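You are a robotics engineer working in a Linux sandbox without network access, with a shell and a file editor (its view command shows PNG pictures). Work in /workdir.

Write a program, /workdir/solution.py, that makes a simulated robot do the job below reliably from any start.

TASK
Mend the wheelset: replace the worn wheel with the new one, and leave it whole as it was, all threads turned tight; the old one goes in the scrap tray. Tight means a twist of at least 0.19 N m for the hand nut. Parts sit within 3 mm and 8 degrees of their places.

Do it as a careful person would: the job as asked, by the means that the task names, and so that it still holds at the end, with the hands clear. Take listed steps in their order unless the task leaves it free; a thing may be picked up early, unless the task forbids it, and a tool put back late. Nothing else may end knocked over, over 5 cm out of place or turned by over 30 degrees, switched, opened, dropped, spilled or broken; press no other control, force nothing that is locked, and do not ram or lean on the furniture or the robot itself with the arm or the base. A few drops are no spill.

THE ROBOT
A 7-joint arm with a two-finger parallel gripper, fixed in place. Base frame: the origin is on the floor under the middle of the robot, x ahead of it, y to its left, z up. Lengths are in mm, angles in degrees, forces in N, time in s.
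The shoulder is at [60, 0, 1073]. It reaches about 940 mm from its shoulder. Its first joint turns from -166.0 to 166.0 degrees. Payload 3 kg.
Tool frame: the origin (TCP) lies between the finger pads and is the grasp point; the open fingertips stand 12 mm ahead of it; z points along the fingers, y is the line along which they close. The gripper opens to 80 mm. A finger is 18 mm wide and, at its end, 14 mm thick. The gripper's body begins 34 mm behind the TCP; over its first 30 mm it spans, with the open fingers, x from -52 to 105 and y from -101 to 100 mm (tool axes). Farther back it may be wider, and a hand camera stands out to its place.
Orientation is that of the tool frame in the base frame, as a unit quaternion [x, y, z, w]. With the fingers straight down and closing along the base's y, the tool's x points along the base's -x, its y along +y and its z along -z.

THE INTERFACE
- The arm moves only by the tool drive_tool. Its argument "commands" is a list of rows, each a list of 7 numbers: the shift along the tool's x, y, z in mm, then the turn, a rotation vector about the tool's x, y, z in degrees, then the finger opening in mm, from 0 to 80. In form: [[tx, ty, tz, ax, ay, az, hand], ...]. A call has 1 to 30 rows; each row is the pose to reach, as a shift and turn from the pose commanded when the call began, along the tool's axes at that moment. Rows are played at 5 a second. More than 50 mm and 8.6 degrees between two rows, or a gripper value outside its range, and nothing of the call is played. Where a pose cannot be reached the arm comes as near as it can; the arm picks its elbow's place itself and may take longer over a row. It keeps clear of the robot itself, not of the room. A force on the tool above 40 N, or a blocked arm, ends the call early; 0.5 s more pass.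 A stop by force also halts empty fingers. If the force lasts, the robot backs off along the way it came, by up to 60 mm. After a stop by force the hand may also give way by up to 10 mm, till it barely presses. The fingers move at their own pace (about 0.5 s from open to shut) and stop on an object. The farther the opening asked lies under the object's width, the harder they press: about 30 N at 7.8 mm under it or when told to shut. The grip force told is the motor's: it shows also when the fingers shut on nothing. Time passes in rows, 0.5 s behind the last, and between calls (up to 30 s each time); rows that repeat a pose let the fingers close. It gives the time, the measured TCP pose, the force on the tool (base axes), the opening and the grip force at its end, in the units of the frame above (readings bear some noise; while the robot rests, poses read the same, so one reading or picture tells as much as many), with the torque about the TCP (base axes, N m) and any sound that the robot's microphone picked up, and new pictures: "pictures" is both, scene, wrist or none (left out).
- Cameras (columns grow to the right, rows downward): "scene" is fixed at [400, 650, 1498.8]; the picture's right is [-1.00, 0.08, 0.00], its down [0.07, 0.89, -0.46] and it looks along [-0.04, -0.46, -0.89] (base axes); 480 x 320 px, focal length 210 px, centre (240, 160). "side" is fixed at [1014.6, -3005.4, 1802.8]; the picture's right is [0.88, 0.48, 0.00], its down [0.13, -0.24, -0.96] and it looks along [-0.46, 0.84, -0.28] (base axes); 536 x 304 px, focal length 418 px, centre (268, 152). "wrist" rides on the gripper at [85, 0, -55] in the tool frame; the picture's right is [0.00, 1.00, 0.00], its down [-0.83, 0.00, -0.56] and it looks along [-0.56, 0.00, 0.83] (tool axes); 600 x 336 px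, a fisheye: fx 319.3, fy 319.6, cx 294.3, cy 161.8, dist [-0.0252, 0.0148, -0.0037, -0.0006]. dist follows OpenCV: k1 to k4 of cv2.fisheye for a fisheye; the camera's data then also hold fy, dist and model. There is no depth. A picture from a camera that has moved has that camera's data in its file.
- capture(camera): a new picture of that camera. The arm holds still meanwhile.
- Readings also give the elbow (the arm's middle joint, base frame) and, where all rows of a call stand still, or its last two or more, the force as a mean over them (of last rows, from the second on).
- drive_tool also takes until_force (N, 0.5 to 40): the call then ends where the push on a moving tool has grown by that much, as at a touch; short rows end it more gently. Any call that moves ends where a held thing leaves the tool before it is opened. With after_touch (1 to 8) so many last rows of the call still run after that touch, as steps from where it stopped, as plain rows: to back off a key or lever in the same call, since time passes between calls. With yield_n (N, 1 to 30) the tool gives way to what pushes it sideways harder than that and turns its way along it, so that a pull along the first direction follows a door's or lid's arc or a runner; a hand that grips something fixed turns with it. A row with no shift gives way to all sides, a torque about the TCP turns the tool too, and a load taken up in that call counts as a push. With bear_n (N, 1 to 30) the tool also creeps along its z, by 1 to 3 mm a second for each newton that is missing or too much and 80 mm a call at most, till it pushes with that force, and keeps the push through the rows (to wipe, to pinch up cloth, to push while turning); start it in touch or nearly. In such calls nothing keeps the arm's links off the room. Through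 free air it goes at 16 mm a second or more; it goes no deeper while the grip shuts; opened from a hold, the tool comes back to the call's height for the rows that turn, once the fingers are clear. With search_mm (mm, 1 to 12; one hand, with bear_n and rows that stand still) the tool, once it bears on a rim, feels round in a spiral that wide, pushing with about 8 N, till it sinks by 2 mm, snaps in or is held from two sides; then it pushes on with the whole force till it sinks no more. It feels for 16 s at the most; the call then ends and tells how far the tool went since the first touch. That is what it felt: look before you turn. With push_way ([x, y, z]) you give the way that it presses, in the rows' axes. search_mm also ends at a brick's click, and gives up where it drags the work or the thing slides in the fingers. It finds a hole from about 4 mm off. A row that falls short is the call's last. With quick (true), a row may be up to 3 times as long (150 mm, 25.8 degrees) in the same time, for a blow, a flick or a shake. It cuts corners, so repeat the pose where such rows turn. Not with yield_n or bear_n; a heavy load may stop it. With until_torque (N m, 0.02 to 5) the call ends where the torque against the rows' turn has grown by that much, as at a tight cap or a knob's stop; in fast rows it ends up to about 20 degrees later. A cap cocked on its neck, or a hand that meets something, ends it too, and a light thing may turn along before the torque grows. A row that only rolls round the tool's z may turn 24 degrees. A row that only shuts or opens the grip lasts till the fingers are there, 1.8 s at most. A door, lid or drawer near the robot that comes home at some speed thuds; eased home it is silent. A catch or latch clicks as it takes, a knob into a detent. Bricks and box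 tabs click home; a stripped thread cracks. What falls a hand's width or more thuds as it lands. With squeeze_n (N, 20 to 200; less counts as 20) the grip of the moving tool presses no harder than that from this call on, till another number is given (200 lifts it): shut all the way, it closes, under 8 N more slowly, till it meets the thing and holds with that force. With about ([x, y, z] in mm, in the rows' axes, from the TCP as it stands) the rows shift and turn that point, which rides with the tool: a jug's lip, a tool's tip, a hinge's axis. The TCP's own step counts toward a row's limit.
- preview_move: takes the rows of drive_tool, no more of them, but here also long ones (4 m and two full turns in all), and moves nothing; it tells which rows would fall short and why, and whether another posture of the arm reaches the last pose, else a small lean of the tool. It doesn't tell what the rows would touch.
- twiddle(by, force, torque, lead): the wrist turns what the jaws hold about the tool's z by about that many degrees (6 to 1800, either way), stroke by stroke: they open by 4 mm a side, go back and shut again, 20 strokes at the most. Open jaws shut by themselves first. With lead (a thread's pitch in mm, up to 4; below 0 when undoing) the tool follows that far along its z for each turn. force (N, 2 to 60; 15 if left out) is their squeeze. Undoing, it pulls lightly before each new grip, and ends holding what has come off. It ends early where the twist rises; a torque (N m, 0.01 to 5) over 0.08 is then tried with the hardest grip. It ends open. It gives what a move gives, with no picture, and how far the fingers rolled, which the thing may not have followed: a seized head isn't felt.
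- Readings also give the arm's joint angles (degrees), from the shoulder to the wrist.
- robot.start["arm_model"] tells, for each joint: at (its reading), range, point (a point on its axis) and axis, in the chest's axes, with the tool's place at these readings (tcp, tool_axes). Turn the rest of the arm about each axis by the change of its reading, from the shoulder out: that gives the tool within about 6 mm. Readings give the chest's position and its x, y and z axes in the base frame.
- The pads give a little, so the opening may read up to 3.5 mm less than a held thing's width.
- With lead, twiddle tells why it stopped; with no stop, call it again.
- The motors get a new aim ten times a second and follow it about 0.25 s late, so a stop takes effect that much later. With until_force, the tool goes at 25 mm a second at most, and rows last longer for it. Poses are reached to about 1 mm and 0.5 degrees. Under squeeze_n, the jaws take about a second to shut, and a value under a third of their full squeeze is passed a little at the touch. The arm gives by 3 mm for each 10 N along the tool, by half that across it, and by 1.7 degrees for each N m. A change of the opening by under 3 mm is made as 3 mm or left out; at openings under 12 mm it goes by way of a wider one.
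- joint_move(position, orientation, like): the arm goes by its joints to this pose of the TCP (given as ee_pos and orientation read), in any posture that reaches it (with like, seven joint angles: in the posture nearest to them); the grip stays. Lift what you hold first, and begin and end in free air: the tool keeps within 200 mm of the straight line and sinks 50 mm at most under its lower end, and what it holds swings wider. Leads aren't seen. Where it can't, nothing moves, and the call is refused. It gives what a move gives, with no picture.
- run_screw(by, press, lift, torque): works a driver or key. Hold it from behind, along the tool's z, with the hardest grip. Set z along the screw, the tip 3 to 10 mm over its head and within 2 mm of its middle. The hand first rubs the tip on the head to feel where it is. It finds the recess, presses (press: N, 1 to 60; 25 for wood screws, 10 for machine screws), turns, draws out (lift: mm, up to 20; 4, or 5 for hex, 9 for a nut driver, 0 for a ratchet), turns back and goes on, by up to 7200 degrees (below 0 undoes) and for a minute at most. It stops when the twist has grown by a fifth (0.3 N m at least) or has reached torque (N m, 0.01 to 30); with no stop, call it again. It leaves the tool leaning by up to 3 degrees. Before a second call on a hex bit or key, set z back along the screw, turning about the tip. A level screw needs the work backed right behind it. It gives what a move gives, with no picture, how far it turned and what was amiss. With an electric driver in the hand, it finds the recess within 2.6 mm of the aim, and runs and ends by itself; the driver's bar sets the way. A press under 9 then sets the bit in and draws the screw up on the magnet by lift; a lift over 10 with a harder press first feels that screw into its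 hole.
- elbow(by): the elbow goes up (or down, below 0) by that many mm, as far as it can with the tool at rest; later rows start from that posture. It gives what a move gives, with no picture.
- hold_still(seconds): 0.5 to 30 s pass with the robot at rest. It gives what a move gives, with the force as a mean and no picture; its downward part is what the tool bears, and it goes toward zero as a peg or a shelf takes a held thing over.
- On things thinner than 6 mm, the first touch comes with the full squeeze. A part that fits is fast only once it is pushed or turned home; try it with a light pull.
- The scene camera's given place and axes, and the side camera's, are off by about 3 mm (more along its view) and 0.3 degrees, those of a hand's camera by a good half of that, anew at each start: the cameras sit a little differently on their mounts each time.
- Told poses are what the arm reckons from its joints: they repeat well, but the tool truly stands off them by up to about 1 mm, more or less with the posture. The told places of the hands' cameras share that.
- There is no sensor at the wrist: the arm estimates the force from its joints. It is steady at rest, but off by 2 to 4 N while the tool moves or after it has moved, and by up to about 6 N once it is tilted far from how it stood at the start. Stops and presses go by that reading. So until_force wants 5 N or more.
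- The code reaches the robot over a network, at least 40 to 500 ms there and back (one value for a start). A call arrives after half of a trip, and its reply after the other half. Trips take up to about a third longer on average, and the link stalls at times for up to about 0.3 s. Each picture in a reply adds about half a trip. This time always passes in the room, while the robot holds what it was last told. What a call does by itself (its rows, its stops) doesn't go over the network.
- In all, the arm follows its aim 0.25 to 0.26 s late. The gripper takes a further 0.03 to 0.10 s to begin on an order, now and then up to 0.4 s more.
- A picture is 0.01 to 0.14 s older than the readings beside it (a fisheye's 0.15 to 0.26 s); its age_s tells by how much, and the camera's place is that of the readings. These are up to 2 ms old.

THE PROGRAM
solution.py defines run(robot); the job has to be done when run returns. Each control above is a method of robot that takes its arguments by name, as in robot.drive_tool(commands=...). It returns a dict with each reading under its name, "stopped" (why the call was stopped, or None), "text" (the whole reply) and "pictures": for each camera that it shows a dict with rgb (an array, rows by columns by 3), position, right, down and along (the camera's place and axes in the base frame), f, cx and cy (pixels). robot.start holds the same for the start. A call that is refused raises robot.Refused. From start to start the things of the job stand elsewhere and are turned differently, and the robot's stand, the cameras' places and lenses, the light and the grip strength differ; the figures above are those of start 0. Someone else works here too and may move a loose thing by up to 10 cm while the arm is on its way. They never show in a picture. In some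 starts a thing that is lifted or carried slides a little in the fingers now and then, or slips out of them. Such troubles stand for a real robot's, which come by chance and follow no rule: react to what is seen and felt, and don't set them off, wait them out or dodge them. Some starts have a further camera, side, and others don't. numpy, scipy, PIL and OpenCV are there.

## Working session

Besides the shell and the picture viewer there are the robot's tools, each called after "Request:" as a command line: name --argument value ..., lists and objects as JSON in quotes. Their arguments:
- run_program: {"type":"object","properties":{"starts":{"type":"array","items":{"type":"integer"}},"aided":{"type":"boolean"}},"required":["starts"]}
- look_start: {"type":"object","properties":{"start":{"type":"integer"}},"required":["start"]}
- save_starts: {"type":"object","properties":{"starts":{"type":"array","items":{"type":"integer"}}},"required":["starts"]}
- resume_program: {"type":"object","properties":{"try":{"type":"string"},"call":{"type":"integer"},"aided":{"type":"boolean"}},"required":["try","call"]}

Start 0 reads:
clock: 0.0
ee_pos: [261.8, 408.4, 1161.3]
orientation: [0.0, 1.0, 0.0, 0.0]
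ft_force: [0.0, 0.0, 0.0]
wrist_torque: [0.0, 0.0, 0.0]
gripper_width: 79.9
grip_force: 0.0
joint angles: [68.4, -18.9, -4.2, 125.4, -1.4, 73.4, 64.9]
elbow: [57.0, -25.1, 1399.1]
chest position: [-0.0, -0.0, 1073.0]
chest axes: [[1.0, 0.0, 0.0], [0.0, 1.0, 0.0], [0.0, 0.0, 1.0]]
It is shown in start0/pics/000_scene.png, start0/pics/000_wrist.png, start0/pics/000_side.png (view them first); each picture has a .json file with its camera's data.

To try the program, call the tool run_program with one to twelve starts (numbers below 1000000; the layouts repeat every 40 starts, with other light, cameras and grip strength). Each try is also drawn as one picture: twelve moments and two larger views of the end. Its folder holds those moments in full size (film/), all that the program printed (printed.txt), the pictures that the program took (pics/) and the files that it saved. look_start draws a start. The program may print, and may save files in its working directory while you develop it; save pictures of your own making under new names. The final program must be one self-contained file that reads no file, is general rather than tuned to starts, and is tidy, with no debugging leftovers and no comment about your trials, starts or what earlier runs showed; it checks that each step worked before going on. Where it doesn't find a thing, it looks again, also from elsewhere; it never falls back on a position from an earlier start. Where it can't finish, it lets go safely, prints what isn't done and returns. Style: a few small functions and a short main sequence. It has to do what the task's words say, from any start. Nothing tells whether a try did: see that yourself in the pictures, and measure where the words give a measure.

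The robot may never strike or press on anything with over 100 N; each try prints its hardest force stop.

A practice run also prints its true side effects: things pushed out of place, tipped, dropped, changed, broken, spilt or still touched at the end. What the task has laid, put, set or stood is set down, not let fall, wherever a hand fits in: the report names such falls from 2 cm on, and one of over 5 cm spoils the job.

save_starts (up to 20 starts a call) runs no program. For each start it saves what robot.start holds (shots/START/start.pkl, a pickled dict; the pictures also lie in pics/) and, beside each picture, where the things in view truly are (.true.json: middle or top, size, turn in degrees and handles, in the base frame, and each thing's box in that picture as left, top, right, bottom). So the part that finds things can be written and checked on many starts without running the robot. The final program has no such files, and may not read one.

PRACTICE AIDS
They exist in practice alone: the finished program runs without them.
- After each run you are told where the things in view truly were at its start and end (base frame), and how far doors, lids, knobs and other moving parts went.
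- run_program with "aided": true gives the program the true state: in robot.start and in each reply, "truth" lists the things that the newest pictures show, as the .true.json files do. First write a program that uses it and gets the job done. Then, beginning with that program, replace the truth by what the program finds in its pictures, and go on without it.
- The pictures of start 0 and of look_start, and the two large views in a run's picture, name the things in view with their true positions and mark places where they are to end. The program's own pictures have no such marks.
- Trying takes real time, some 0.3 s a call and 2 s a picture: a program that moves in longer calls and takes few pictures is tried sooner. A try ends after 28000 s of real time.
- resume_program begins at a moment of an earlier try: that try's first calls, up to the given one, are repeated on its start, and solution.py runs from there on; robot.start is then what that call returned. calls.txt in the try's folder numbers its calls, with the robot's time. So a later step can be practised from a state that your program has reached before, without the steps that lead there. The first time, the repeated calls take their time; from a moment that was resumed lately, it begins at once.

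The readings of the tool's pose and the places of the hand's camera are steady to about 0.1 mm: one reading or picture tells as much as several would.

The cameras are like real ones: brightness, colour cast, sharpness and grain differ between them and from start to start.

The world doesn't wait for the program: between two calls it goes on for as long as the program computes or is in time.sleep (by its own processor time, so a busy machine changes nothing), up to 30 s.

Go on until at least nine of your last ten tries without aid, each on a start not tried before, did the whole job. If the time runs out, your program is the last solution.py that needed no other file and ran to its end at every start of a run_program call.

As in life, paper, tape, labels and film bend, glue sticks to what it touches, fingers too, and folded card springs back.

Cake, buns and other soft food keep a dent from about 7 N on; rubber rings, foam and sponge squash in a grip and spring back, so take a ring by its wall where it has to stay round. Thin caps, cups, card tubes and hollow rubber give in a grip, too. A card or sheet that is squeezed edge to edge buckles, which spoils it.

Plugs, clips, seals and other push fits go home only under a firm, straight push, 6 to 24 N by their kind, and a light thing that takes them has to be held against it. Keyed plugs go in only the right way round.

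```bash
cd /workdir && ls -laR . | head -50 && cat start0/pics/*.json
```

```text
.:
total 16
drwxr-xr-x  4 agent agent 4096 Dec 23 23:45 .
drwxr-xr-x 22 root  root  4096 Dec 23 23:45 ..
drwxr-xr-x  2 agent agent 4096 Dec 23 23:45 pics
drwxr-xr-x  3 agent agent 4096 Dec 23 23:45 start0

./pics:
total 8
drwxr-xr-x 2 agent agent 4096 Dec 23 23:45 .
drwxr-xr-x 4 agent agent 4096 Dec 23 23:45 ..

./start0:
total 12
drwxr-xr-x 3 agent agent 4096 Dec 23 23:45 .
drwxr-xr-x 4 agent agent 4096 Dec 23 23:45 ..
drwxr-xr-x 2 agent agent 4096 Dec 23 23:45 pics

./start0/pics:
total 768
drwxr-xr-x 2 agent agent   4096 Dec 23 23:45 .
drwxr-xr-x 3 agent agent   4096 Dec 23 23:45 ..
-rw-r--r-- 1 agent agent    194 Jan  1  1970 000_scene.json
-rw-r--r-- 1 agent agent 250436 Jan  1  1970 000_scene.png
-rw-r--r-- 1 agent agent    197 Jan  1  1970 000_side.json
-rw-r--r-- 1 agent agent 193088 Jan  1  1970 000_side.png
-rw-r--r-- 1 agent agent    269 Jan  1  1970 000_wrist.json
-rw-r--r-- 1 agent agent 312455 Jan  1  1970 000_wrist.png
{"position": [400.0, 650.0, 1498.8], "right": [-0.9966, 0.082, 0.0], "down": [0.0729, 0.8865, -0.4569], "along": [-0.0375, -0.4554, -0.8895], "f": 210.4, "cx": 240.0, "cy": 160.0, "age_s": 0.09}{"position": [1014.6, -3005.4, 1802.8], "right": [0.8761, 0.4821, 0.0], "down": [0.134, -0.2434, -0.9606], "along": [-0.4631, 0.8416, -0.2778], "f": 417.6, "cx": 268.0, "cy": 152.0, "age_s": 0.074}{"position": [177.6, 407.8, 1216.0], "right": [-0.0002, 1.0, 0.0011], "down": [0.827, -0.0005, 0.5623], "along": [0.5623, 0.001, -0.827], "f": 319.3, "cx": 294.3, "cy": 161.8, "fy": 319.6, "dist": [-0.0252, 0.0148, -0.0037, -0.0006], "model": "fisheye", "age_s": 0.239}
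```

View /workdir/start0/pics/000_scene.png

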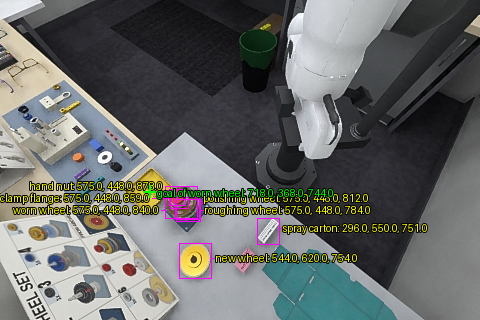

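View /workdir/start0/pics/000_wrist.png

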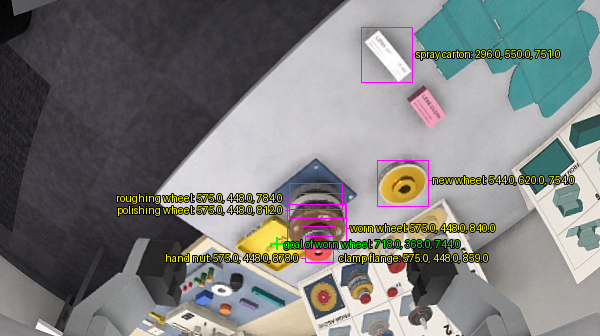

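View /workdir/start0/pics/000_side.png

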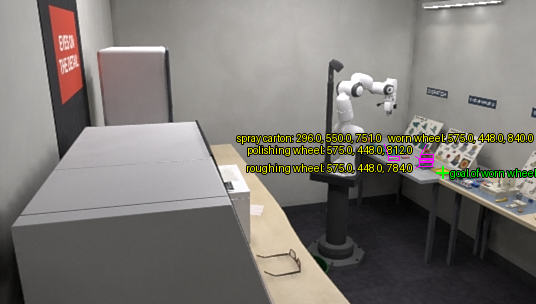

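Request:
save_starts --starts '[0,1,2,3,4,5,6,7,8,9,10,11,12,13,14,15,16,17,18,19]'

```text
shots/0: start.pkl, pics/000_scene.true.json, pics/000_wrist.true.json, pics/000_side.true.json
shots/1: start.pkl, pics/000_scene.true.json, pics/000_wrist.true.json, pics/000_side.true.json
shots/2: start.pkl, pics/000_scene.true.json, pics/000_wrist.true.json, pics/000_side.true.json
shots/3: start.pkl, pics/000_scene.true.json, pics/000_wrist.true.json, pics/000_side.true.json
shots/4: start.pkl, pics/000_scene.true.json, pics/000_wrist.true.json, pics/000_side.true.json
shots/5: start.pkl, pics/000_scene.true.json, pics/000_wrist.true.json, pics/000_side.true.json
shots/6: start.pkl, pics/000_scene.true.json, pics/000_wrist.true.json, pics/000_side.true.json
shots/7: start.pkl, pics/000_scene.true.json, pics/000_wrist.true.json
shots/8: start.pkl, pics/000_scene.true.json, pics/000_wrist.true.json, pics/000_side.true.json
shots/9: start.pkl, pics/000_scene.true.json, pics/000_wrist.true.json, pics/000_side.true.json
shots/10: start.pkl, pics/000_scene.true.json, pics/000_wrist.true.json, pics/000_side.true.json
shots/11: start.pkl, pics/000_scene.true.json, pics/000_wrist.true.json, pics/000_side.true.json
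shots/12: start.pkl, pics/000_scene.true.json, pics/000_wrist.true.json, pics/000_side.true.json
shots/13: start.pkl, pics/000_scene.true.json, pics/000_wrist.true.json, pics/000_side.true.json
shots/14: start.pkl, pics/000_scene.true.json, pics/000_wrist.true.json, pics/000_side.true.json
shots/15: start.pkl, pics/000_scene.true.json, pics/000_wrist.true.json, pics/000_side.true.json
shots/16: start.pkl, pics/000_scene.true.json, pics/000_wrist.true.json, pics/000_side.true.json
shots/17: start.pkl, pics/000_scene.true.json, pics/000_wrist.true.json, pics/000_side.true.json
shots/18: start.pkl, pics/000_scene.true.json, pics/000_wrist.true.json, pics/000_side.true.json
shots/19: start.pkl, pics/000_scene.true.json, pics/000_wrist.true.json, pics/000_side.true.json
```

```bash
cd /workdir && ls -R shots | head -40; nproc; free -g; python3 -c "import cv2, scipy, numpy; print(cv2.__version__, scipy.__version__, numpy.__version__)"; pip list 2>/dev/null
```

```text
shots:
0
1
10
11
12
13
14
15
16
17
18
19
2
3
4
5
6
7
8
9

shots/0:
pics
start.pkl

shots/0/pics:
000_scene.json
000_scene.png
000_scene.true.json
000_side.json
000_side.png
000_side.true.json
000_wrist.json
000_wrist.png
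000_wrist.true.json

shots/1:
pics
start.pkl
2
               total        used        free      shared  buff/cache   available
Mem:               3           0           3           0           0           3
Swap:              0           0           0
4.12.0 1.16.1 2.3.5
```

Request:
save_starts --starts '[20,21,22,23,24,25,26,27,28,29,30,31,32,33,34,35,36,37,38,39]'

```text
shots/20: start.pkl, pics/000_scene.true.json, pics/000_wrist.true.json, pics/000_side.true.json
shots/21: start.pkl, pics/000_scene.true.json, pics/000_wrist.true.json, pics/000_side.true.json
shots/22: start.pkl, pics/000_scene.true.json, pics/000_wrist.true.json, pics/000_side.true.json
shots/23: start.pkl, pics/000_scene.true.json, pics/000_wrist.true.json, pics/000_side.true.json
shots/24: start.pkl, pics/000_scene.true.json, pics/000_wrist.true.json, pics/000_side.true.json
shots/25: start.pkl, pics/000_scene.true.json, pics/000_wrist.true.json, pics/000_side.true.json
shots/26: start.pkl, pics/000_scene.true.json, pics/000_wrist.true.json
shots/27: start.pkl, pics/000_scene.true.json, pics/000_wrist.true.json, pics/000_side.true.json
shots/28: start.pkl, pics/000_scene.true.json, pics/000_wrist.true.json
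shots/29: start.pkl, pics/000_scene.true.json, pics/000_wrist.true.json, pics/000_side.true.json
shots/30: start.pkl, pics/000_scene.true.json, pics/000_wrist.true.json, pics/000_side.true.json
shots/31: start.pkl, pics/000_scene.true.json, pics/000_wrist.true.json
shots/32: start.pkl, pics/000_scene.true.json, pics/000_wrist.true.json, pics/000_side.true.json
shots/33: start.pkl, pics/000_scene.true.json, pics/000_wrist.true.json, pics/000_side.true.json
shots/34: start.pkl, pics/000_scene.true.json, pics/000_wrist.true.json, pics/000_side.true.json
shots/35: start.pkl, pics/000_scene.true.json, pics/000_wrist.true.json, pics/000_side.true.json
shots/36: start.pkl, pics/000_scene.true.json, pics/000_wrist.true.json, pics/000_side.true.json
shots/37: start.pkl, pics/000_scene.true.json, pics/000_wrist.true.json, pics/000_side.true.json
shots/38: start.pkl, pics/000_scene.true.json, pics/000_wrist.true.json
shots/39: start.pkl, pics/000_scene.true.json, pics/000_wrist.true.json, pics/000_side.true.json
```

```bash
cd /workdir && cat shots/0/pics/000_scene.true.json; echo; cat shots/0/pics/000_wrist.true.json; echo; python3 -c "
import pickle
d=pickle.load(open('shots/0/start.pkl','rb'))
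for k,v in d.items():
    if k=='pictures':
        for c,p in v.items(): print(c,{a:(b.shape if a=='rgb' else b) for a,b in p.items()})
    else: print(k,v)
"
```

```text
{"time_s": 0.0, "things": [{"name": "roughing wheel", "centre": [575.0, 448.0, 784.0], "size": [99.0, 100.0, 28.0], "yaw": -45.0, "tilt": 0, "foot_top_z": [770.0, 798.0], "box": [176, 199, 200, 221]}, {"name": "polishing wheel", "centre": [575.0, 448.0, 812.0], "size": [99.0, 100.0, 28.0], "yaw": -45.0, "tilt": 0, "foot_top_z": [798.0, 826.0], "box": [175, 197, 199, 219]}, {"name": "new wheel", "centre": [544.0, 620.0, 754.0], "size": [99.0, 100.0, 28.0], "yaw": 12.0, "tilt": 0, "foot_top_z": [740.0, 768.0], "box": [179, 243, 211, 278]}, {"name": "clamp flange", "centre": [575.0, 448.0, 859.0], "size": [54.0, 51.0, 12.0], "yaw": -45.0, "tilt": 0, "foot_top_z": [853.0, 865.0], "box": [170, 191, 188, 208]}, {"name": "hand nut", "centre": [575.0, 448.0, 878.0], "size": [44.0, 42.0, 24.0], "yaw": -45.0, "tilt": 0, "foot_top_z": [866.0, 890.0], "box": [169, 189, 185, 205]}, {"name": "worn wheel", "centre": [575.0, 448.0, 840.0], "size": [99.0, 100.0, 28.0], "yaw": -45.0, "tilt": 0, "foot_top_z": [826.0, 853.0], "box": [165, 186, 197, 218]}, {"name": "scrap tray", "top": [718.0, 368.0, 744.0], "size": [122.0, 122.0], "yaw": 135.0}, {"name": "spray carton", "centre": [296.0, 550.0, 751.0], "size": [85.0, 28.0, 22.0], "yaw": 45.0, "tilt": 0, "foot_top_z": [740.0, 762.0], "box": [257, 218, 279, 244]}]}
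{"time_s": 0.0, "things": [{"name": "roughing wheel", "centre": [575.0, 448.0, 784.0], "size": [99.0, 100.0, 28.0], "yaw": -45.0, "tilt": 0, "foot_top_z": [770.0, 798.0], "box": [289, 183, 342, 209]}, {"name": "polishing wheel", "centre": [575.0, 448.0, 812.0], "size": [99.0, 100.0, 28.0], "yaw": -45.0, "tilt": 0, "foot_top_z": [798.0, 826.0], "box": [289, 193, 345, 218]}, {"name": "new wheel", "centre": [544.0, 620.0, 754.0], "size": [99.0, 100.0, 28.0], "yaw": 12.0, "tilt": 0, "foot_top_z": [740.0, 768.0], "box": [377, 160, 428, 206]}, {"name": "clamp flange", "centre": [575.0, 448.0, 859.0], "size": [54.0, 51.0, 12.0], "yaw": -45.0, "tilt": 0, "foot_top_z": [853.0, 865.0], "box": [301, 226, 335, 248]}, {"name": "hand nut", "centre": [575.0, 448.0, 878.0], "size": [44.0, 42.0, 24.0], "yaw": -45.0, "tilt": 0, "foot_top_z": [866.0, 890.0], "box": [305, 236, 333, 262]}, {"name": "worn wheel", "centre": [575.0, 448.0, 840.0], "size": [99.0, 100.0, 28.0], "yaw": -45.0, "tilt": 0, "foot_top_z": [826.0, 853.0], "box": [287, 204, 346, 249]}, {"name": "scrap tray", "top": [718.0, 368.0, 744.0], "size": [122.0, 122.0], "yaw": 135.0}, {"name": "spray carton", "centre": [296.0, 550.0, 751.0], "size": [85.0, 28.0, 22.0], "yaw": 45.0, "tilt": 0, "foot_top_z": [740.0, 762.0], "box": [361, 27, 412, 82]}]}
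stopped None
text clock: 0.0
ee_pos: [261.8, 408.4, 1161.3]
orientation: [0.0, 1.0, 0.0, 0.0]
ft_force: [0.0, 0.0, 0.0]
wrist_torque: [0.0, 0.0, 0.0]
gripper_width: 79.9
grip_force: 0.0
joint angles: [68.4, -18.9, -4.2, 125.4, -1.4, 73.4, 64.9]
elbow: [57.0, -25.1, 1399.1]
chest position: [-0.0, -0.0, 1073.0]
chest axes: [[1.0, 0.0, 0.0], [0.0, 1.0, 0.0], [0.0, 0.0, 1.0]]
clock 0.0
ee_pos [261.8, 408.4, 1161.3]
orientation [0.0, 1.0, 0.0, 0.0]
ft_force [0.0, 0.0, 0.0]
wrist_torque [0.0, 0.0, 0.0]
gripper_width 79.9
grip_force 0.0
joint angles [68.4, -18.9, -4.2, 125.4, -1.4, 73.4, 64.9]
elbow [57.0, -25.1, 1399.1]
chest position [-0.0, -0.0, 1073.0]
chest axes [[1.0, 0.0, 0.0], [0.0, 1.0, 0.0], [0.0, 0.0, 1.0]]
scene {'position': array([ 400. ,  650. , 1498.8]), 'right': array([-0.9966,  0.082 ,  0.    ]), 'down': array([ 0.0729,  0.8865, -0.4569]), 'along': array([-0.0375, -0.4554, -0.8895]), 'f': 210.4, 'cx': 240.0, 'cy': 160.0, 'age_s': 0.09, 'rgb': (320, 480, 3)}
wrist {'position': array([ 177.6,  407.8, 1216. ]), 'right': array([-2.0e-04,  1.0e+00,  1.1e-03]), 'down': array([ 8.270e-01, -5.000e-04,  5.623e-01]), 'along': array([ 0.5623,  0.001 , -0.827 ]), 'f': 319.3, 'cx': 294.3, 'cy': 161.8, 'fy': 319.6, 'dist': array([-0.0252,  0.0148, -0.0037, -0.0006]), 'model': 'fisheye', 'age_s': 0.239, 'rgb': (336, 600, 3)}
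side {'position': array([ 1014.6, -3005.4,  1802.8]), 'right': array([0.8761, 0.4821, 0.    ]), 'down': array([ 0.134 , -0.2434, -0.9606]), 'along': array([-0.4631,  0.8416, -0.2778]), 'f': 417.6, 'cx': 268.0, 'cy': 152.0, 'age_s': 0.074, 'rgb': (304, 536, 3)}
arm_model {'at': [68.45, -18.9, -4.17, 125.43, -1.41, 73.43, 64.89], 'range': [[-164.0, 164.0], [-99.0, 99.0], [-164.0, 164.0], [6.0, 174.0], [-164.0, 164.0], [-33.0, 179.0], [-209.0, 119.0]], 'point': [[60.0, 0.0, 0.0], [60.0, 0.0, 0.0], [22.4, -95.2, 299.0], [56.6, -25.0, 325.6], [224.5, 328.7, 295.2], [224.5, 328.7, 295.2], [261.8, 408.4, 188.2]], 'axis': [[0.0, 0.0, 1.0], [-0.9301, 0.3674, 0.0], [-0.119, -0.3013, 0.9461], [-0.9024, 0.4303, 0.0235], [0.4065, 0.868, -0.2851], [-0.9056, 0.4241, -0.0001], [0.0001, 0.0, -1.0]], 'slides': [False, False, False, False, False, False, False], 'tcp': [261.8, 408.4, 88.2], 'tool_axes': [[-1.0, -0.0003, -0.0001], [-0.0003, 1.0, 0.0], [0.0001, 0.0, -1.0]]}
```

```bash
cd /workdir && python3 -c "
import pickle,json,glob
for s in range(40):
    d=pickle.load(open(f'shots/{s}/start.pkl','rb'))
    T={}
    for f in glob.glob(f'shots/{s}/pics/*.true.json'):
        for t in json.load(open(f))['things']: T[t['name']]=t
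    print(s,d['ee_pos'],d['orientation'],d['joint angles'],d['chest position'],d['scene']['position'],d['scene']['f'])
    for n,t in sorted(T.items()): print('    ',n,t.get('centre',t.get('top')),t['size'],t['yaw'],t.get('foot_top_z'))
" | head -230
```

```text
Traceback (most recent call last):
  File "<string>", line 8, in <module>
    print(s,d['ee_pos'],d['orientation'],d['joint angles'],d['chest position'],d['scene']['position'],d['scene']['f'])
                                                                               ~^^^^^^^^^
KeyError: 'scene'
```

```bash
cd /workdir && mkdir -p v && python3 -c "
import cv2,numpy as np
for cam in ['scene','wrist']:
  for k in range(0,40,12):
    ims=[cv2.imread(f'shots/{s%40}/pics/000_{cam}.png') for s in range(k,k+12)]
    cv2.imwrite(f'v/m_{cam}_{k}.png',np.vstack([np.hstack(ims[i:i+3]) for i in range(0,12,3)]))
"
```

```text
(no output)
```

View /workdir/v/m_scene_0.png

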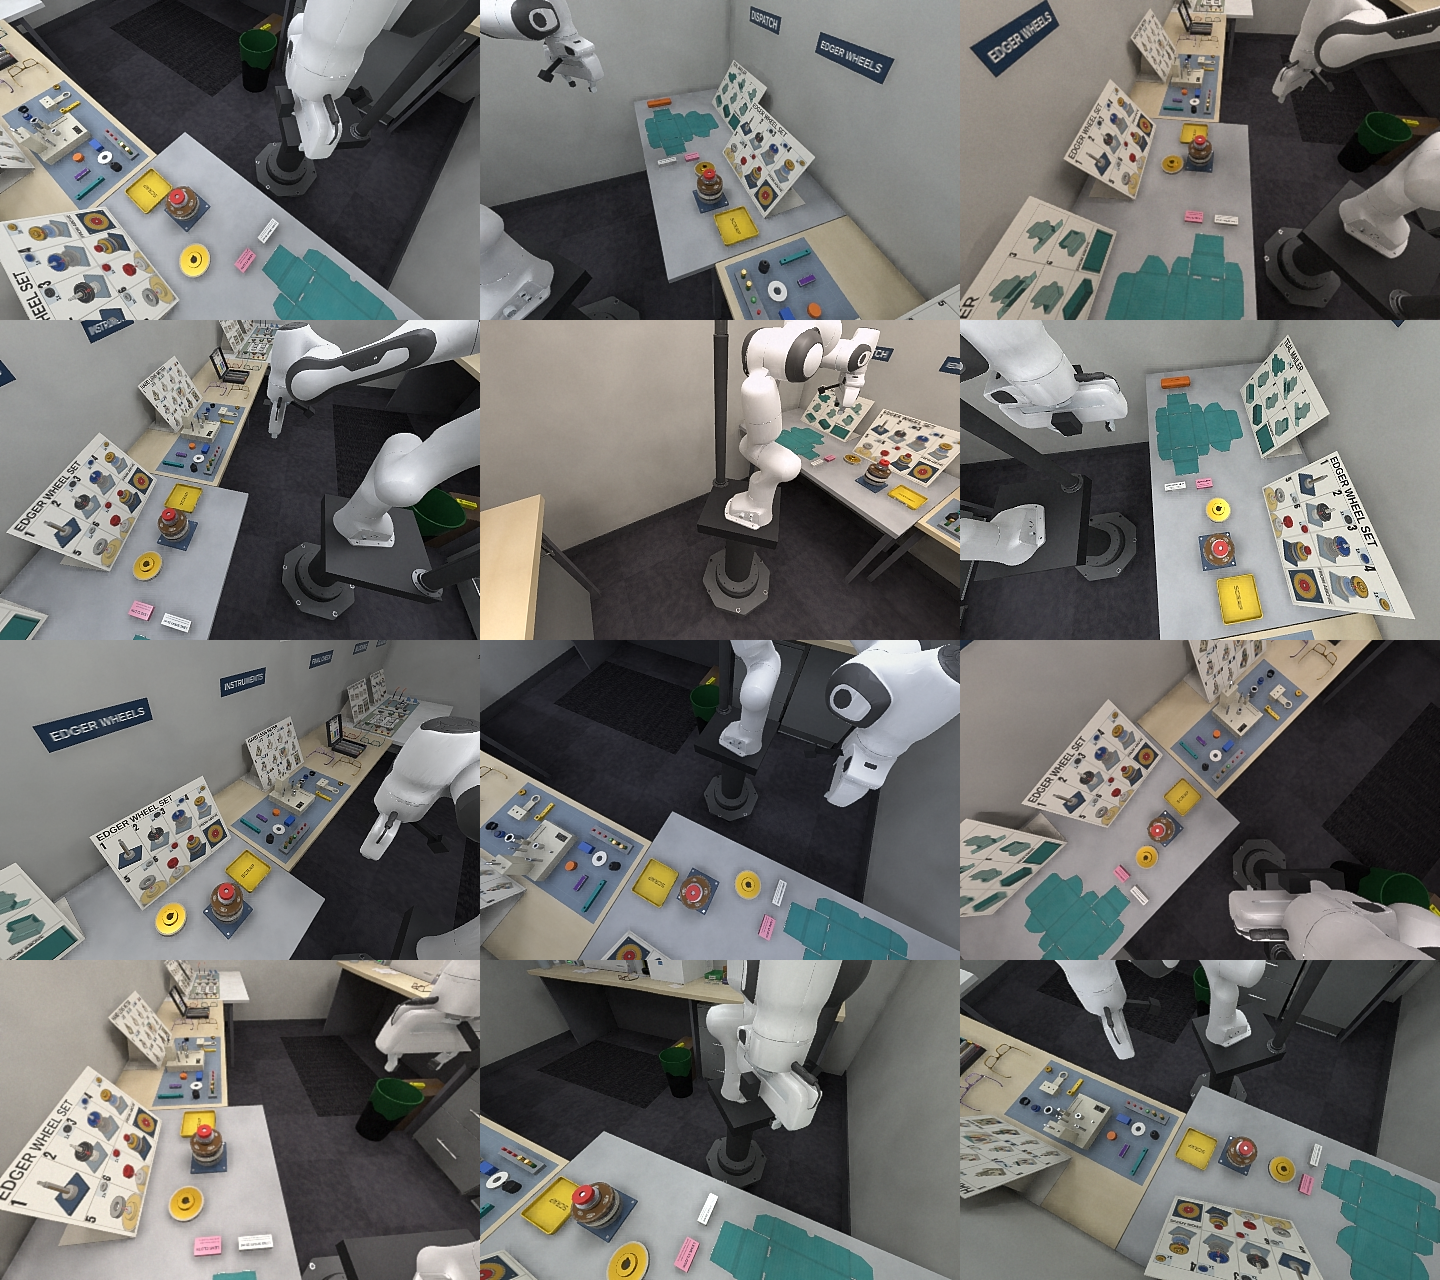

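View /workdir/v/m_wrist_0.png

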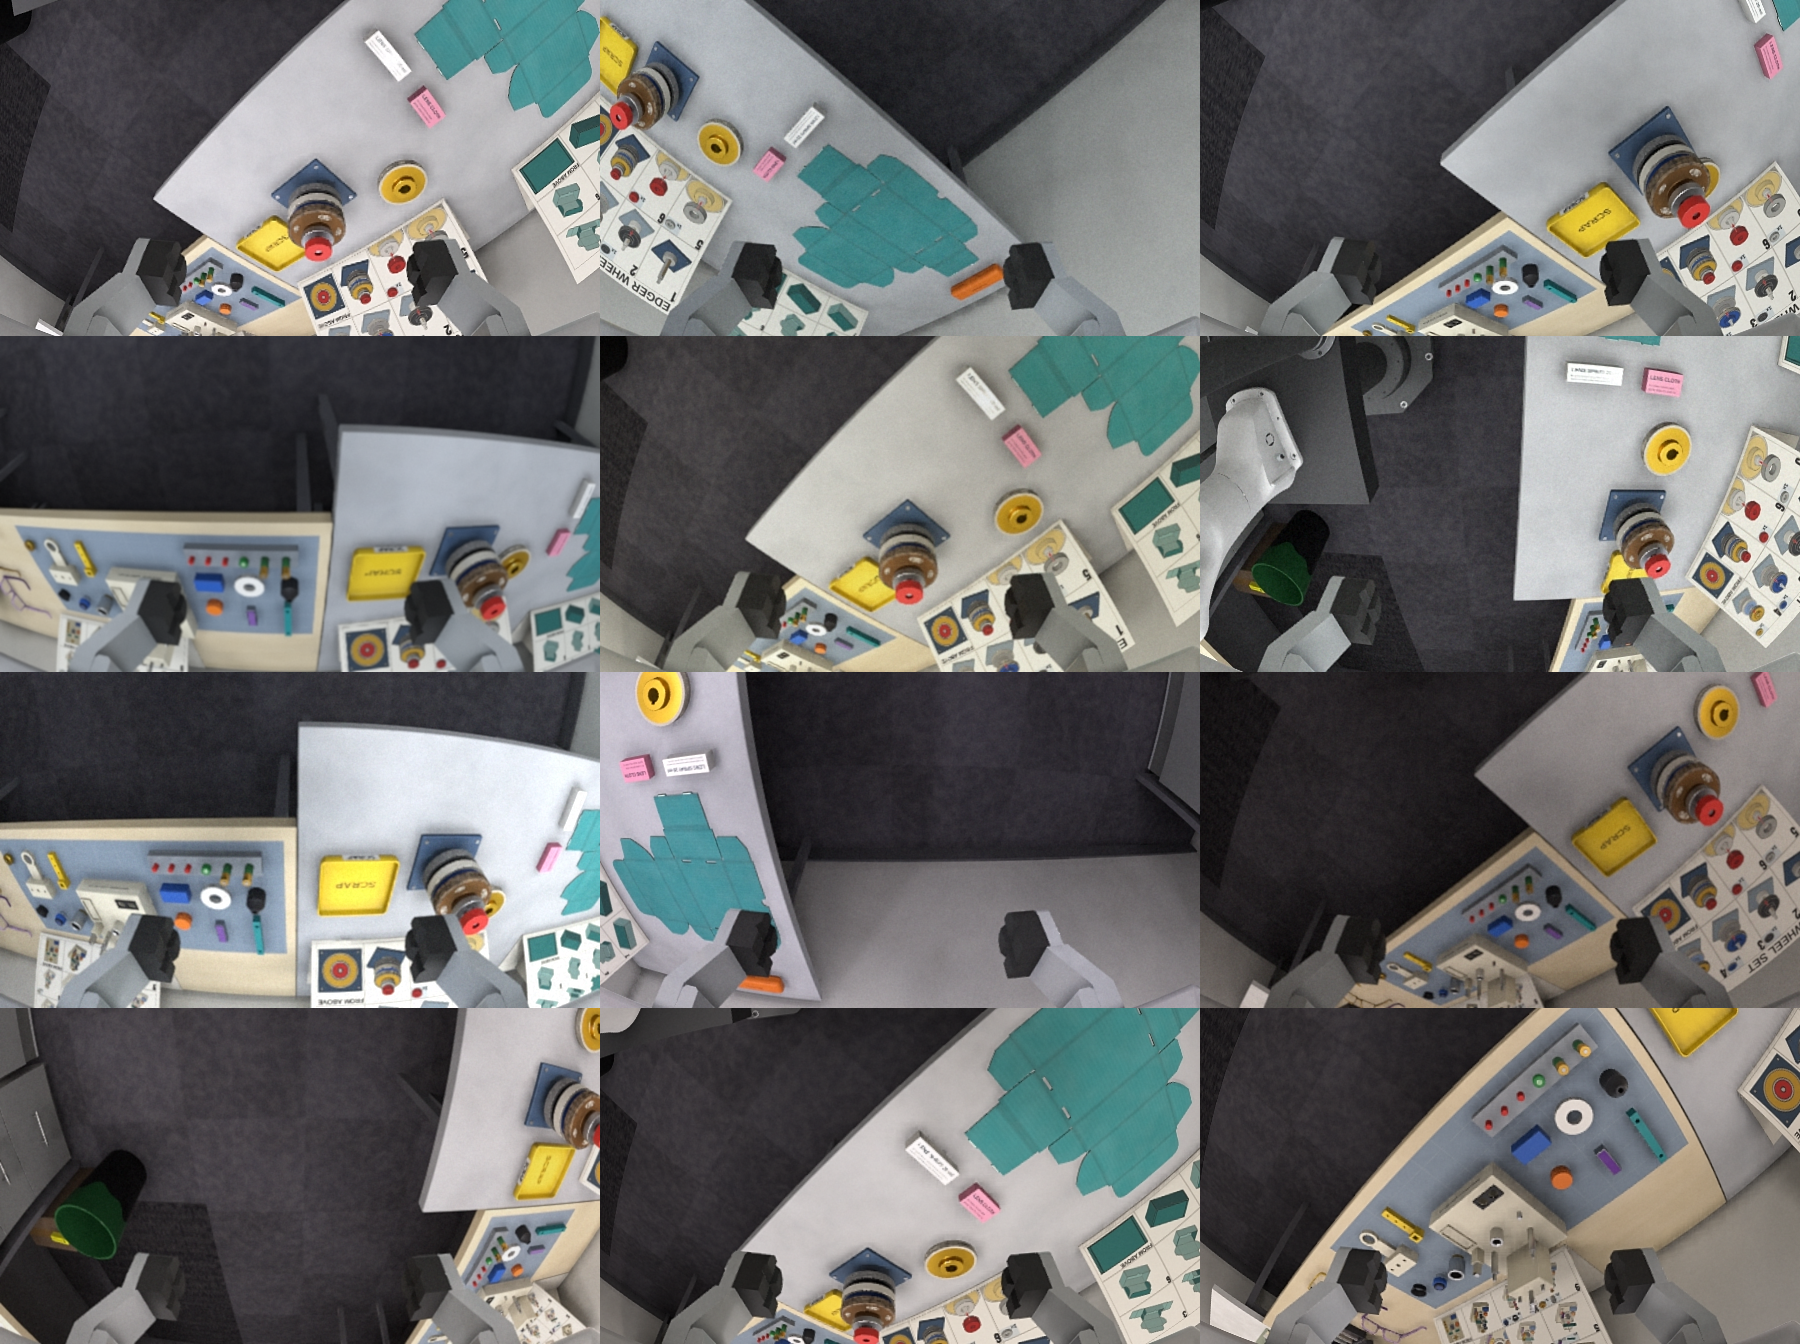

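```bash
cd /workdir && python3 -c "
import pickle,json,glob,numpy as np
for s in range(40):
    d=pickle.load(open(f'shots/{s}/start.pkl','rb'))
    T={}
    for f in glob.glob(f'shots/{s}/pics/*.true.json'):
        for t in json.load(open(f))['things']: T[t['name']]=t
    g=lambda n: (tuple(int(x) for x in T[n].get('centre',T[n].get('top'))),int(T[n]['yaw'])) if n in T else None
    print(s,'ee',np.int32(d['ee_pos']),'nut',g('hand nut'),'worn',g('worn wheel')[1] if g('worn wheel') else None,'new',g('new wheel'),'tray',g('scrap tray'),'cam',np.int32(d['pictures']['scene']['position']),int(d['pictures']['scene']['f']),d['chest position'][2])
"; python3 -c "
import pickle,json,glob,numpy as np
S=set()
for s in range(40):
    for f in glob.glob(f'/workdir/shots/{s}/pics/*.true.json'):
        for t in json.load(open(f))['things']: S.add((t['name'],tuple(t['size'])))
print(sorted(S))"
```

```text
0 ee [ 261  408 1161] nut ((575, 448, 878), -45) worn -45 new ((544, 620, 754), 12) tray ((718, 368, 744), 135) cam [ 400  650 1498] 210 1073.0
1 ee [ 529   69 1168] nut ((589, -363, 878), -135) worn -135 new ((725, -268, 754), 159) tray ((510, -506, 744), 45) cam [  50 -650 1498] 231 1072.9
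2 ee [ 480   47 1078] nut ((646, 306, 878), -45) worn -45 new ((704, 417, 754), 117) tray ((788, 227, 744), 135) cam [ 220  650 1498] 204 1072.9
3 ee [ 424 -109 1074] nut ((723, 210, 878), -90) worn -90 new ((770, 352, 754), -96) tray ((768, 53, 744), 90) cam [ 400  500 1498] 206 1073.0
4 ee [ 331  353 1144] nut ((646, 377, 878), -45) worn -45 new ((590, 587, 754), -119) tray ((788, 298, 744), 135) cam [  50 -650 1498] 204 1073.0
5 ee [ -85  451 1152] nut ((190, 723, 878), 0) worn 0 new ((42, 756, 754), -157) tray ((347, 768, 744), 180) cam [ 220  650 1498] 193 1073.2
6 ee [ 373   46 1088] nut ((623, 310, 878), -90) worn -90 new ((741, 452, 754), -1) tray ((668, 153, 744), 90) cam [ 400  500 1498] 215 1072.9
7 ee [ 381 -299 1076] nut ((160, -723, 878), 180) worn -180 new ((317, -624, 754), 74) tray ((3, -768, 744), 0) cam [ 220 -650 1498] 180 1073.0
8 ee [ 260  353 1162] nut ((363, 660, 878), -45) worn -45 new ((240, 737, 754), -127) tray ((506, 581, 744), 135) cam [ 400  500 1498] 165 1073.1
9 ee [ 396  102 1112] nut ((440, 573, 878), 0) worn 0 new ((285, 633, 754), -27) tray ((597, 618, 744), -180) cam [  50  500 1338] 201 1073.1
10 ee [ 213  424 1075] nut ((646, 377, 878), -45) worn -45 new ((596, 531, 754), -25) tray ((788, 298, 744), 135) cam [ 400  650 1338] 185 1073.0
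11 ee [ 460  241 1100] nut ((221, 589, 878), -45) worn -45 new ((87, 695, 754), -139) tray ((364, 510, 744), 135) cam [ 400  650 1498] 192 1072.9
12 ee [ 397  101 1075] nut ((423, 510, 878), -90) worn -90 new ((464, 668, 754), -65) tray ((468, 353, 744), 90) cam [ 400  500 1498] 172 1072.9
13 ee [ 392  318 1131] nut ((240, 673, 878), 0) worn 0 new ((81, 766, 754), -128) tray ((397, 718, 744), 180) cam [ 220  500 1498] 167 1073.0
14 ee [ 247  370 1162] nut ((573, 460, 878), -90) worn -90 new ((547, 616, 754), 60) tray ((618, 303, 744), 90) cam [  50  650 1498] 234 1073.0
15 ee [  15  391 1132] nut ((221, 589, 878), -45) worn -45 new ((258, 722, 754), 42) tray ((364, 510, 744), 135) cam [ 220  500 1498] 173 1073.0
16 ee [ 511   18 1131] nut ((723, 310, 878), -90) worn -90 new ((787, 476, 754), 168) tray ((768, 153, 744), 90) cam [ 400 -650 1498] 220 1072.9
17 ee [ 418  122 1149] nut ((340, 573, 878), 0) worn 0 new ((184, 621, 754), -128) tray ((497, 618, 744), -180) cam [  50  500 1498] 192 1073.0
18 ee [ 409   22 1126] nut ((723, 310, 878), -90) worn -90 new ((737, 455, 754), -2) tray ((768, 153, 744), 90) cam [ 220 -650 1498] 232 1072.9
19 ee [ 385  260 1123] nut ((221, 660, 878), -45) worn -45 new ((274, 763, 754), -177) tray ((364, 581, 744), 135) cam [ 220  500 1498] 186 1073.0
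20 ee [ 394  110 1091] nut ((373, 660, 878), -90) worn -90 new ((319, 799, 754), -62) tray ((418, 503, 744), 90) cam [ 220  650 1498] 218 1072.9
21 ee [ 352  404 1151] nut ((646, 306, 878), -45) worn -45 new ((612, 507, 754), -57) tray ((788, 227, 744), 135) cam [ 400  650 1498] 204 1073.2
22 ee [ 531   84 1166] nut ((433, 518, 878), -45) worn -45 new ((506, 601, 754), 85) tray ((576, 439, 744), 135) cam [ 400  500 1498] 187 1072.9
23 ee [ 381  272 1133] nut ((190, 723, 878), 0) worn 0 new ((47, 656, 754), -85) tray ((347, 768, 744), 180) cam [ 220  650 1498] 160 1073.0
24 ee [ 420   44 1070] nut ((723, 210, 878), -90) worn -90 new ((739, 360, 754), -20) tray ((768, 53, 744), 90) cam [ 400 -500 1498] 196 1072.9
25 ee [ 173  396 1097] nut ((221, 660, 878), -45) worn -45 new ((126, 787, 754), 128) tray ((364, 581, 750), -45) cam [ 400  500 1338] 181 1073.1
26 ee [ 364  137 1130] nut ((433, 589, 878), -45) worn -45 new ((330, 715, 754), -116) tray ((576, 510, 744), 135) cam [  50  650 1498] 184 1072.9
27 ee [ 310  462 1172] nut ((292, 589, 878), -45) worn -45 new ((141, 634, 754), -71) tray ((435, 510, 750), -45) cam [ 400  650 1498] 194 1073.0
28 ee [ 317  288 1136] nut ((221, 660, 878), -45) worn -45 new ((70, 725, 754), -79) tray ((364, 581, 744), 135) cam [  50  500 1498] 183 1073.0
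29 ee [ 355  249 1155] nut ((363, 589, 878), -45) worn -45 new ((310, 759, 754), -131) tray ((506, 510, 744), 135) cam [ 220  650 1498] 189 1073.1
30 ee [ 395  281 1093] nut ((221, 660, 878), -45) worn -45 new ((173, 802, 754), 113) tray ((364, 581, 744), 135) cam [ 220  500 1498] 199 1073.0
31 ee [ 343  337 1144] nut ((390, 623, 878), 0) worn 0 new ((231, 660, 754), -158) tray ((547, 668, 744), 180) cam [ 400  500 1498] 182 1072.9
32 ee [ 390   53 1171] nut ((573, 260, 878), -90) worn -90 new ((609, 424, 754), -63) tray ((618, 103, 744), 90) cam [ 400  500 1498] 174 1073.1
33 ee [ 515   42 1076] nut ((723, 260, 878), -90) worn -90 new ((822, 399, 754), -166) tray ((768, 103, 750), -90) cam [ 400  500 1498] 221 1073.0
34 ee [ 441  238 1073] nut ((257, 695, 878), -45) worn -45 new ((145, 796, 754), 133) tray ((400, 616, 744), 135) cam [ 400  650 1498] 187 1073.0
35 ee [ 461 -131 1115] nut ((695, -257, 878), -135) worn -135 new ((879, -198, 754), -141) tray ((616, -400, 744), 45) cam [ 400 -500 1498] 240 1073.0
36 ee [ -88  455 1075] nut ((240, 573, 878), 0) worn 0 new ((230, 684, 754), -30) tray ((397, 618, 744), 180) cam [ 220  650 1498] 187 1073.0
37 ee [ 312  408 1166] nut ((575, 518, 878), -45) worn -45 new ((561, 683, 754), 6) tray ((718, 439, 744), 135) cam [ 400  500 1498] 181 1073.1
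38 ee [ 377  -76 1129] nut ((623, 310, 878), -90) worn -90 new ((735, 456, 754), -110) tray ((668, 153, 744), 90) cam [  50  500 1338] 243 1073.0
39 ee [ 437  117 1145] nut ((646, 306, 878), -45) worn -45 new ((601, 461, 754), 17) tray ((788, 227, 744), 135) cam [ 220  500 1498] 222 1073.0Traceback (most recent call last):
  File "<string>", line 6, in <module>
    for t in json.load(open(f))['things']: S.add((t['name'],tuple(t['size'])))
                                                                  ~^^^^^^^^
KeyError: 'size'
```

```bash
cd /workdir && python3 -c "
import pickle,json,glob,numpy as np
S=set()
for s in range(40):
    for f in glob.glob(f'/workdir/shots/{s}/pics/*.true.json'):
        for t in json.load(open(f))['things']:
            S.add((t['name'],tuple(t.get('size',[]))))
            if 'size' not in t or (t['name']=='scrap tray' and 'centre' in t): print(s,t)
print(sorted(S))" | tail -20
cat > lib0.py <<'EOF'
import numpy as np, cv2
from scipy.spatial.transform import Rotation as Rot

def down(heading, lean=0.0):
    """Fingers down, the hand camera looking toward heading (deg)."""
    return Rot.from_euler('z', heading, degrees=True) * Rot.from_euler('y', 180 - lean, degrees=True)

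class Arm:
    def __init__(s, robot):
        s.r = robot; s.last = robot.start; s.hand = 80.0
    @property
    def p(s): return np.array(s.last['ee_pos'], float)
    @property
    def R(s): return Rot.from_quat(s.last['orientation'])
    def go(s, p=None, R=None, hand=None, step=40.0, turn=8.0, **kw):
        if hand is not None: s.hand = hand
        p = s.p if p is None else np.array(p, float)
        R = s.R if R is None else R
        while True:
            d = s.R.inv().apply(p - s.p); w = (s.R.inv() * R).as_rotvec(degrees=True)
            n = int(max(1, np.ceil(np.linalg.norm(d) / step), np.ceil(np.linalg.norm(w) / turn)))
            rows = [[*(d * k / n), *(w * k / n), s.hand] for k in range(1, min(n, 30) + 1)]
            s.last = s.r.drive_tool(commands=[[float(x) for x in r] for r in rows], **kw)
            if n <= 30 or s.last['stopped']: return s.last
    def show(s, tag):
        l = s.last
        print(tag, 't', l['clock'], 'p', l['ee_pos'], 'eul', np.round((s.R * down(0).inv()).as_euler('xyz', degrees=True), 1), 'F', l['ft_force'], 'T', l['wrist_torque'], 'w', l['gripper_width'], 'g', l['grip_force'], 'j', l['joint angles'], 'stop', l['stopped'])
EOF
cat lib0.py > solution.py; cat >> solution.py <<'EOF'

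def run(robot):
    a = Arm(robot)
    print(robot.start['truth'])
    T = {t['name']: t for t in robot.start['truth']} if isinstance(robot.start['truth'], list) else None
    nut = np.array([575, 448, 878.]); new = np.array([544, 620, 754.])
    a.go([520, 500, 1080], down(45)); a.show('over'); print(a.last['text']); print(a.last.keys()); robot.capture(camera='wrist')
    a.go([600, 580, 1020], down(45)); a.show('board'); robot.capture(camera='wrist')
    a.go([620, 520, 980], down(45)); a.show('board'); robot.capture(camera='wrist')
    a.go([560, 620, 980], down(45)); a.show('board'); robot.capture(camera='wrist')
    a.go([*nut[:2], 980], down(45)); a.show('nut'); robot.capture(camera='wrist')
    a.go([*nut[:2], 920], down(45)); a.show('nut'); robot.capture(camera='wrist')
    a.go([*(nut[:2] - 60), 960], down(45, 20)); a.show('nut'); robot.capture(camera='wrist')
    a.go([*(nut[:2] - 75), 900], down(45, 30)); a.show('nut'); robot.capture(camera='wrist')
    a.go([*(nut[:2] - 75), 980], down(45))
    a.go([*new[:2], 980], down(45)); 
    a.go([*new[:2], 880], down(45)); a.show('new'); robot.capture(camera='wrist')
    a.go([*new[:2], 815], down(60)); a.show('new'); r = robot.capture(camera='wrist')
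    print(r['text'], r.keys())
    a.go([*new[:2], 980], down(45)); 
EOF
```

```text
33 {'name': 'scrap tray', 'centre': [768.0, 103.0, 750.0], 'size': [130.0, 130.0, 20.0], 'yaw': -90.0, 'tilt': 0, 'foot_top_z': [740.0, 760.0], 'box': [149, 204, 195, 241]}
36 {'name': 'teal mailer right inner wall', 'centre': [-116.0, 505.0, 741.0], 'handles': [[-92.0, 505.0, 741.0]], 'moves': 'turns', 'axis': [0.0, -1.0, 0.0], 'pivot': [-147.0, 505.0, 741.0], 'now': 0.0, 'shut_open': [90.0, 0.0], 'box': [292, -7, 386, 47]}
36 {'name': 'teal mailer right wall top', 'centre': [-150.0, 505.0, 741.0], 'moves': 'turns', 'axis': [0.0, -1.0, 0.0], 'pivot': [-153.0, 505.0, 741.0], 'now': 0.0, 'shut_open': [90.0, 0.0], 'box': [292, -13, 383, -3]}
36 {'name': 'teal mailer right outer wall', 'centre': [-185.0, 505.0, 741.0], 'moves': 'turns', 'axis': [0.0, -1.0, 0.0], 'pivot': [-216.0, 505.0, 741.0], 'now': -0.0, 'shut_open': [90.0, 0.0], 'box': [288, -63, 395, -6]}
36 {'name': 'teal mailer right front ear', 'centre': [-195.0, 418.0, 741.0], 'handles': [[-175.0, 422.0, 741.0]], 'moves': 'turns', 'axis': [0.0, -1.0, 0.0], 'pivot': [-220.0, 416.0, 741.0], 'now': -0.0, 'shut_open': [90.0, 0.0], 'box': [232, -66, 287, -21]}
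36 {'name': 'teal mailer right back ear', 'centre': [-195.0, 592.0, 741.0], 'handles': [[-175.0, 588.0, 741.0]], 'moves': 'turns', 'axis': [0.0, -1.0, 0.0], 'pivot': [-220.0, 594.0, 741.0], 'now': 0.0, 'shut_open': [90.0, 0.0], 'box': [382, -60, 444, -10]}
36 {'name': 'teal mailer front wall', 'centre': [-320.0, 417.0, 741.0], 'moves': 'turns', 'axis': [-1.0, 0.0, 0.0], 'pivot': [-320.0, 449.0, 741.0], 'now': 0.0, 'shut_open': [90.0, 0.0], 'box': [205, -194, 291, -59]}
36 {'name': 'teal mailer right inner wall', 'centre': [-116.0, 505.0, 741.0], 'handles': [[-92.0, 505.0, 741.0]], 'moves': 'turns', 'axis': [0.0, -1.0, 0.0], 'pivot': [-147.0, 505.0, 741.0], 'now': 0.0, 'shut_open': [90.0, 0.0]}
36 {'name': 'teal mailer right wall top', 'centre': [-150.0, 505.0, 741.0], 'moves': 'turns', 'axis': [0.0, -1.0, 0.0], 'pivot': [-153.0, 505.0, 741.0], 'now': 0.0, 'shut_open': [90.0, 0.0]}
36 {'name': 'teal mailer right outer wall', 'centre': [-185.0, 505.0, 741.0], 'moves': 'turns', 'axis': [0.0, -1.0, 0.0], 'pivot': [-216.0, 505.0, 741.0], 'now': -0.0, 'shut_open': [90.0, 0.0]}
36 {'name': 'teal mailer right front ear', 'centre': [-195.0, 418.0, 741.0], 'handles': [[-175.0, 422.0, 741.0]], 'moves': 'turns', 'axis': [0.0, -1.0, 0.0], 'pivot': [-220.0, 416.0, 741.0], 'now': -0.0, 'shut_open': [90.0, 0.0]}
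36 {'name': 'teal mailer right back ear', 'centre': [-195.0, 592.0, 741.0], 'handles': [[-175.0, 588.0, 741.0]], 'moves': 'turns', 'axis': [0.0, -1.0, 0.0], 'pivot': [-220.0, 594.0, 741.0], 'now': 0.0, 'shut_open': [90.0, 0.0]}
36 {'name': 'teal mailer front wall', 'centre': [-320.0, 417.0, 741.0], 'moves': 'turns', 'axis': [-1.0, 0.0, 0.0], 'pivot': [-320.0, 449.0, 741.0], 'now': 0.0, 'shut_open': [90.0, 0.0], 'box': [365, 189, 382, 194]}
36 {'name': 'teal mailer right inner wall', 'centre': [-116.0, 505.0, 741.0], 'handles': [[-92.0, 505.0, 741.0]], 'moves': 'turns', 'axis': [0.0, -1.0, 0.0], 'pivot': [-147.0, 505.0, 741.0], 'now': 0.0, 'shut_open': [90.0, 0.0], 'box': [269, 154, 295, 179]}
36 {'name': 'teal mailer right wall top', 'centre': [-150.0, 505.0, 741.0], 'moves': 'turns', 'axis': [0.0, -1.0, 0.0], 'pivot': [-153.0, 505.0, 741.0], 'now': 0.0, 'shut_open': [90.0, 0.0], 'box': [279, 153, 296, 171]}
36 {'name': 'teal mailer right outer wall', 'centre': [-185.0, 505.0, 741.0], 'moves': 'turns', 'axis': [0.0, -1.0, 0.0], 'pivot': [-216.0, 505.0, 741.0], 'now': -0.0, 'shut_open': [90.0, 0.0], 'box': [279, 146, 307, 172]}
36 {'name': 'teal mailer right front ear', 'centre': [-195.0, 418.0, 741.0], 'handles': [[-175.0, 422.0, 741.0]], 'moves': 'turns', 'axis': [0.0, -1.0, 0.0], 'pivot': [-220.0, 416.0, 741.0], 'now': -0.0, 'shut_open': [90.0, 0.0], 'box': [275, 136, 289, 150]}
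36 {'name': 'teal mailer right back ear', 'centre': [-195.0, 592.0, 741.0], 'handles': [[-175.0, 588.0, 741.0]], 'moves': 'turns', 'axis': [0.0, -1.0, 0.0], 'pivot': [-220.0, 594.0, 741.0], 'now': 0.0, 'shut_open': [90.0, 0.0], 'box': [300, 164, 317, 177]}
36 {'name': 'teal mailer front wall', 'centre': [-320.0, 417.0, 741.0], 'moves': 'turns', 'axis': [-1.0, 0.0, 0.0], 'pivot': [-320.0, 449.0, 741.0], 'now': 0.0, 'shut_open': [90.0, 0.0], 'box': [281, 125, 309, 145]}
[('axis wheel', (56.0, 53.0, 12.0)), ('battery', (14.0, 14.0, 49.0)), ('battery cover', (53.0, 29.0, 23.0)), ('clamp flange', (54.0, 51.0, 12.0)), ('cloth carton', (66.0, 38.0, 18.0)), ('hand nut', (44.0, 42.0, 24.0)), ('lens stop', (33.0, 32.0, 45.0)), ('marker pin', (10.0, 10.0, 26.0)), ('meter base', (152.0, 186.0, 167.0)), ('new wheel', (99.0, 100.0, 28.0)), ('parts stand', (196.0, 40.0, 16.0)), ('polishing wheel', (99.0, 100.0, 28.0)), ('power drum', (34.0, 34.0, 20.0)), ('roughing wheel', (99.0, 100.0, 28.0)), ('scrap tray', (122.0, 122.0)), ('scrap tray', (130.0, 130.0, 20.0)), ('spray carton', (85.0, 28.0, 22.0)), ('target lamp', (16.0, 16.0, 25.0)), ('teal mailer', (206.0, 113.0, 3.0)), ('teal mailer front wall', ()), ('teal mailer right back ear', ()), ('teal mailer right front ear', ()), ('teal mailer right inner wall', ()), ('teal mailer right outer wall', ()), ('teal mailer right wall top', ()), ('worn wheel', (99.0, 100.0, 28.0))]
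```

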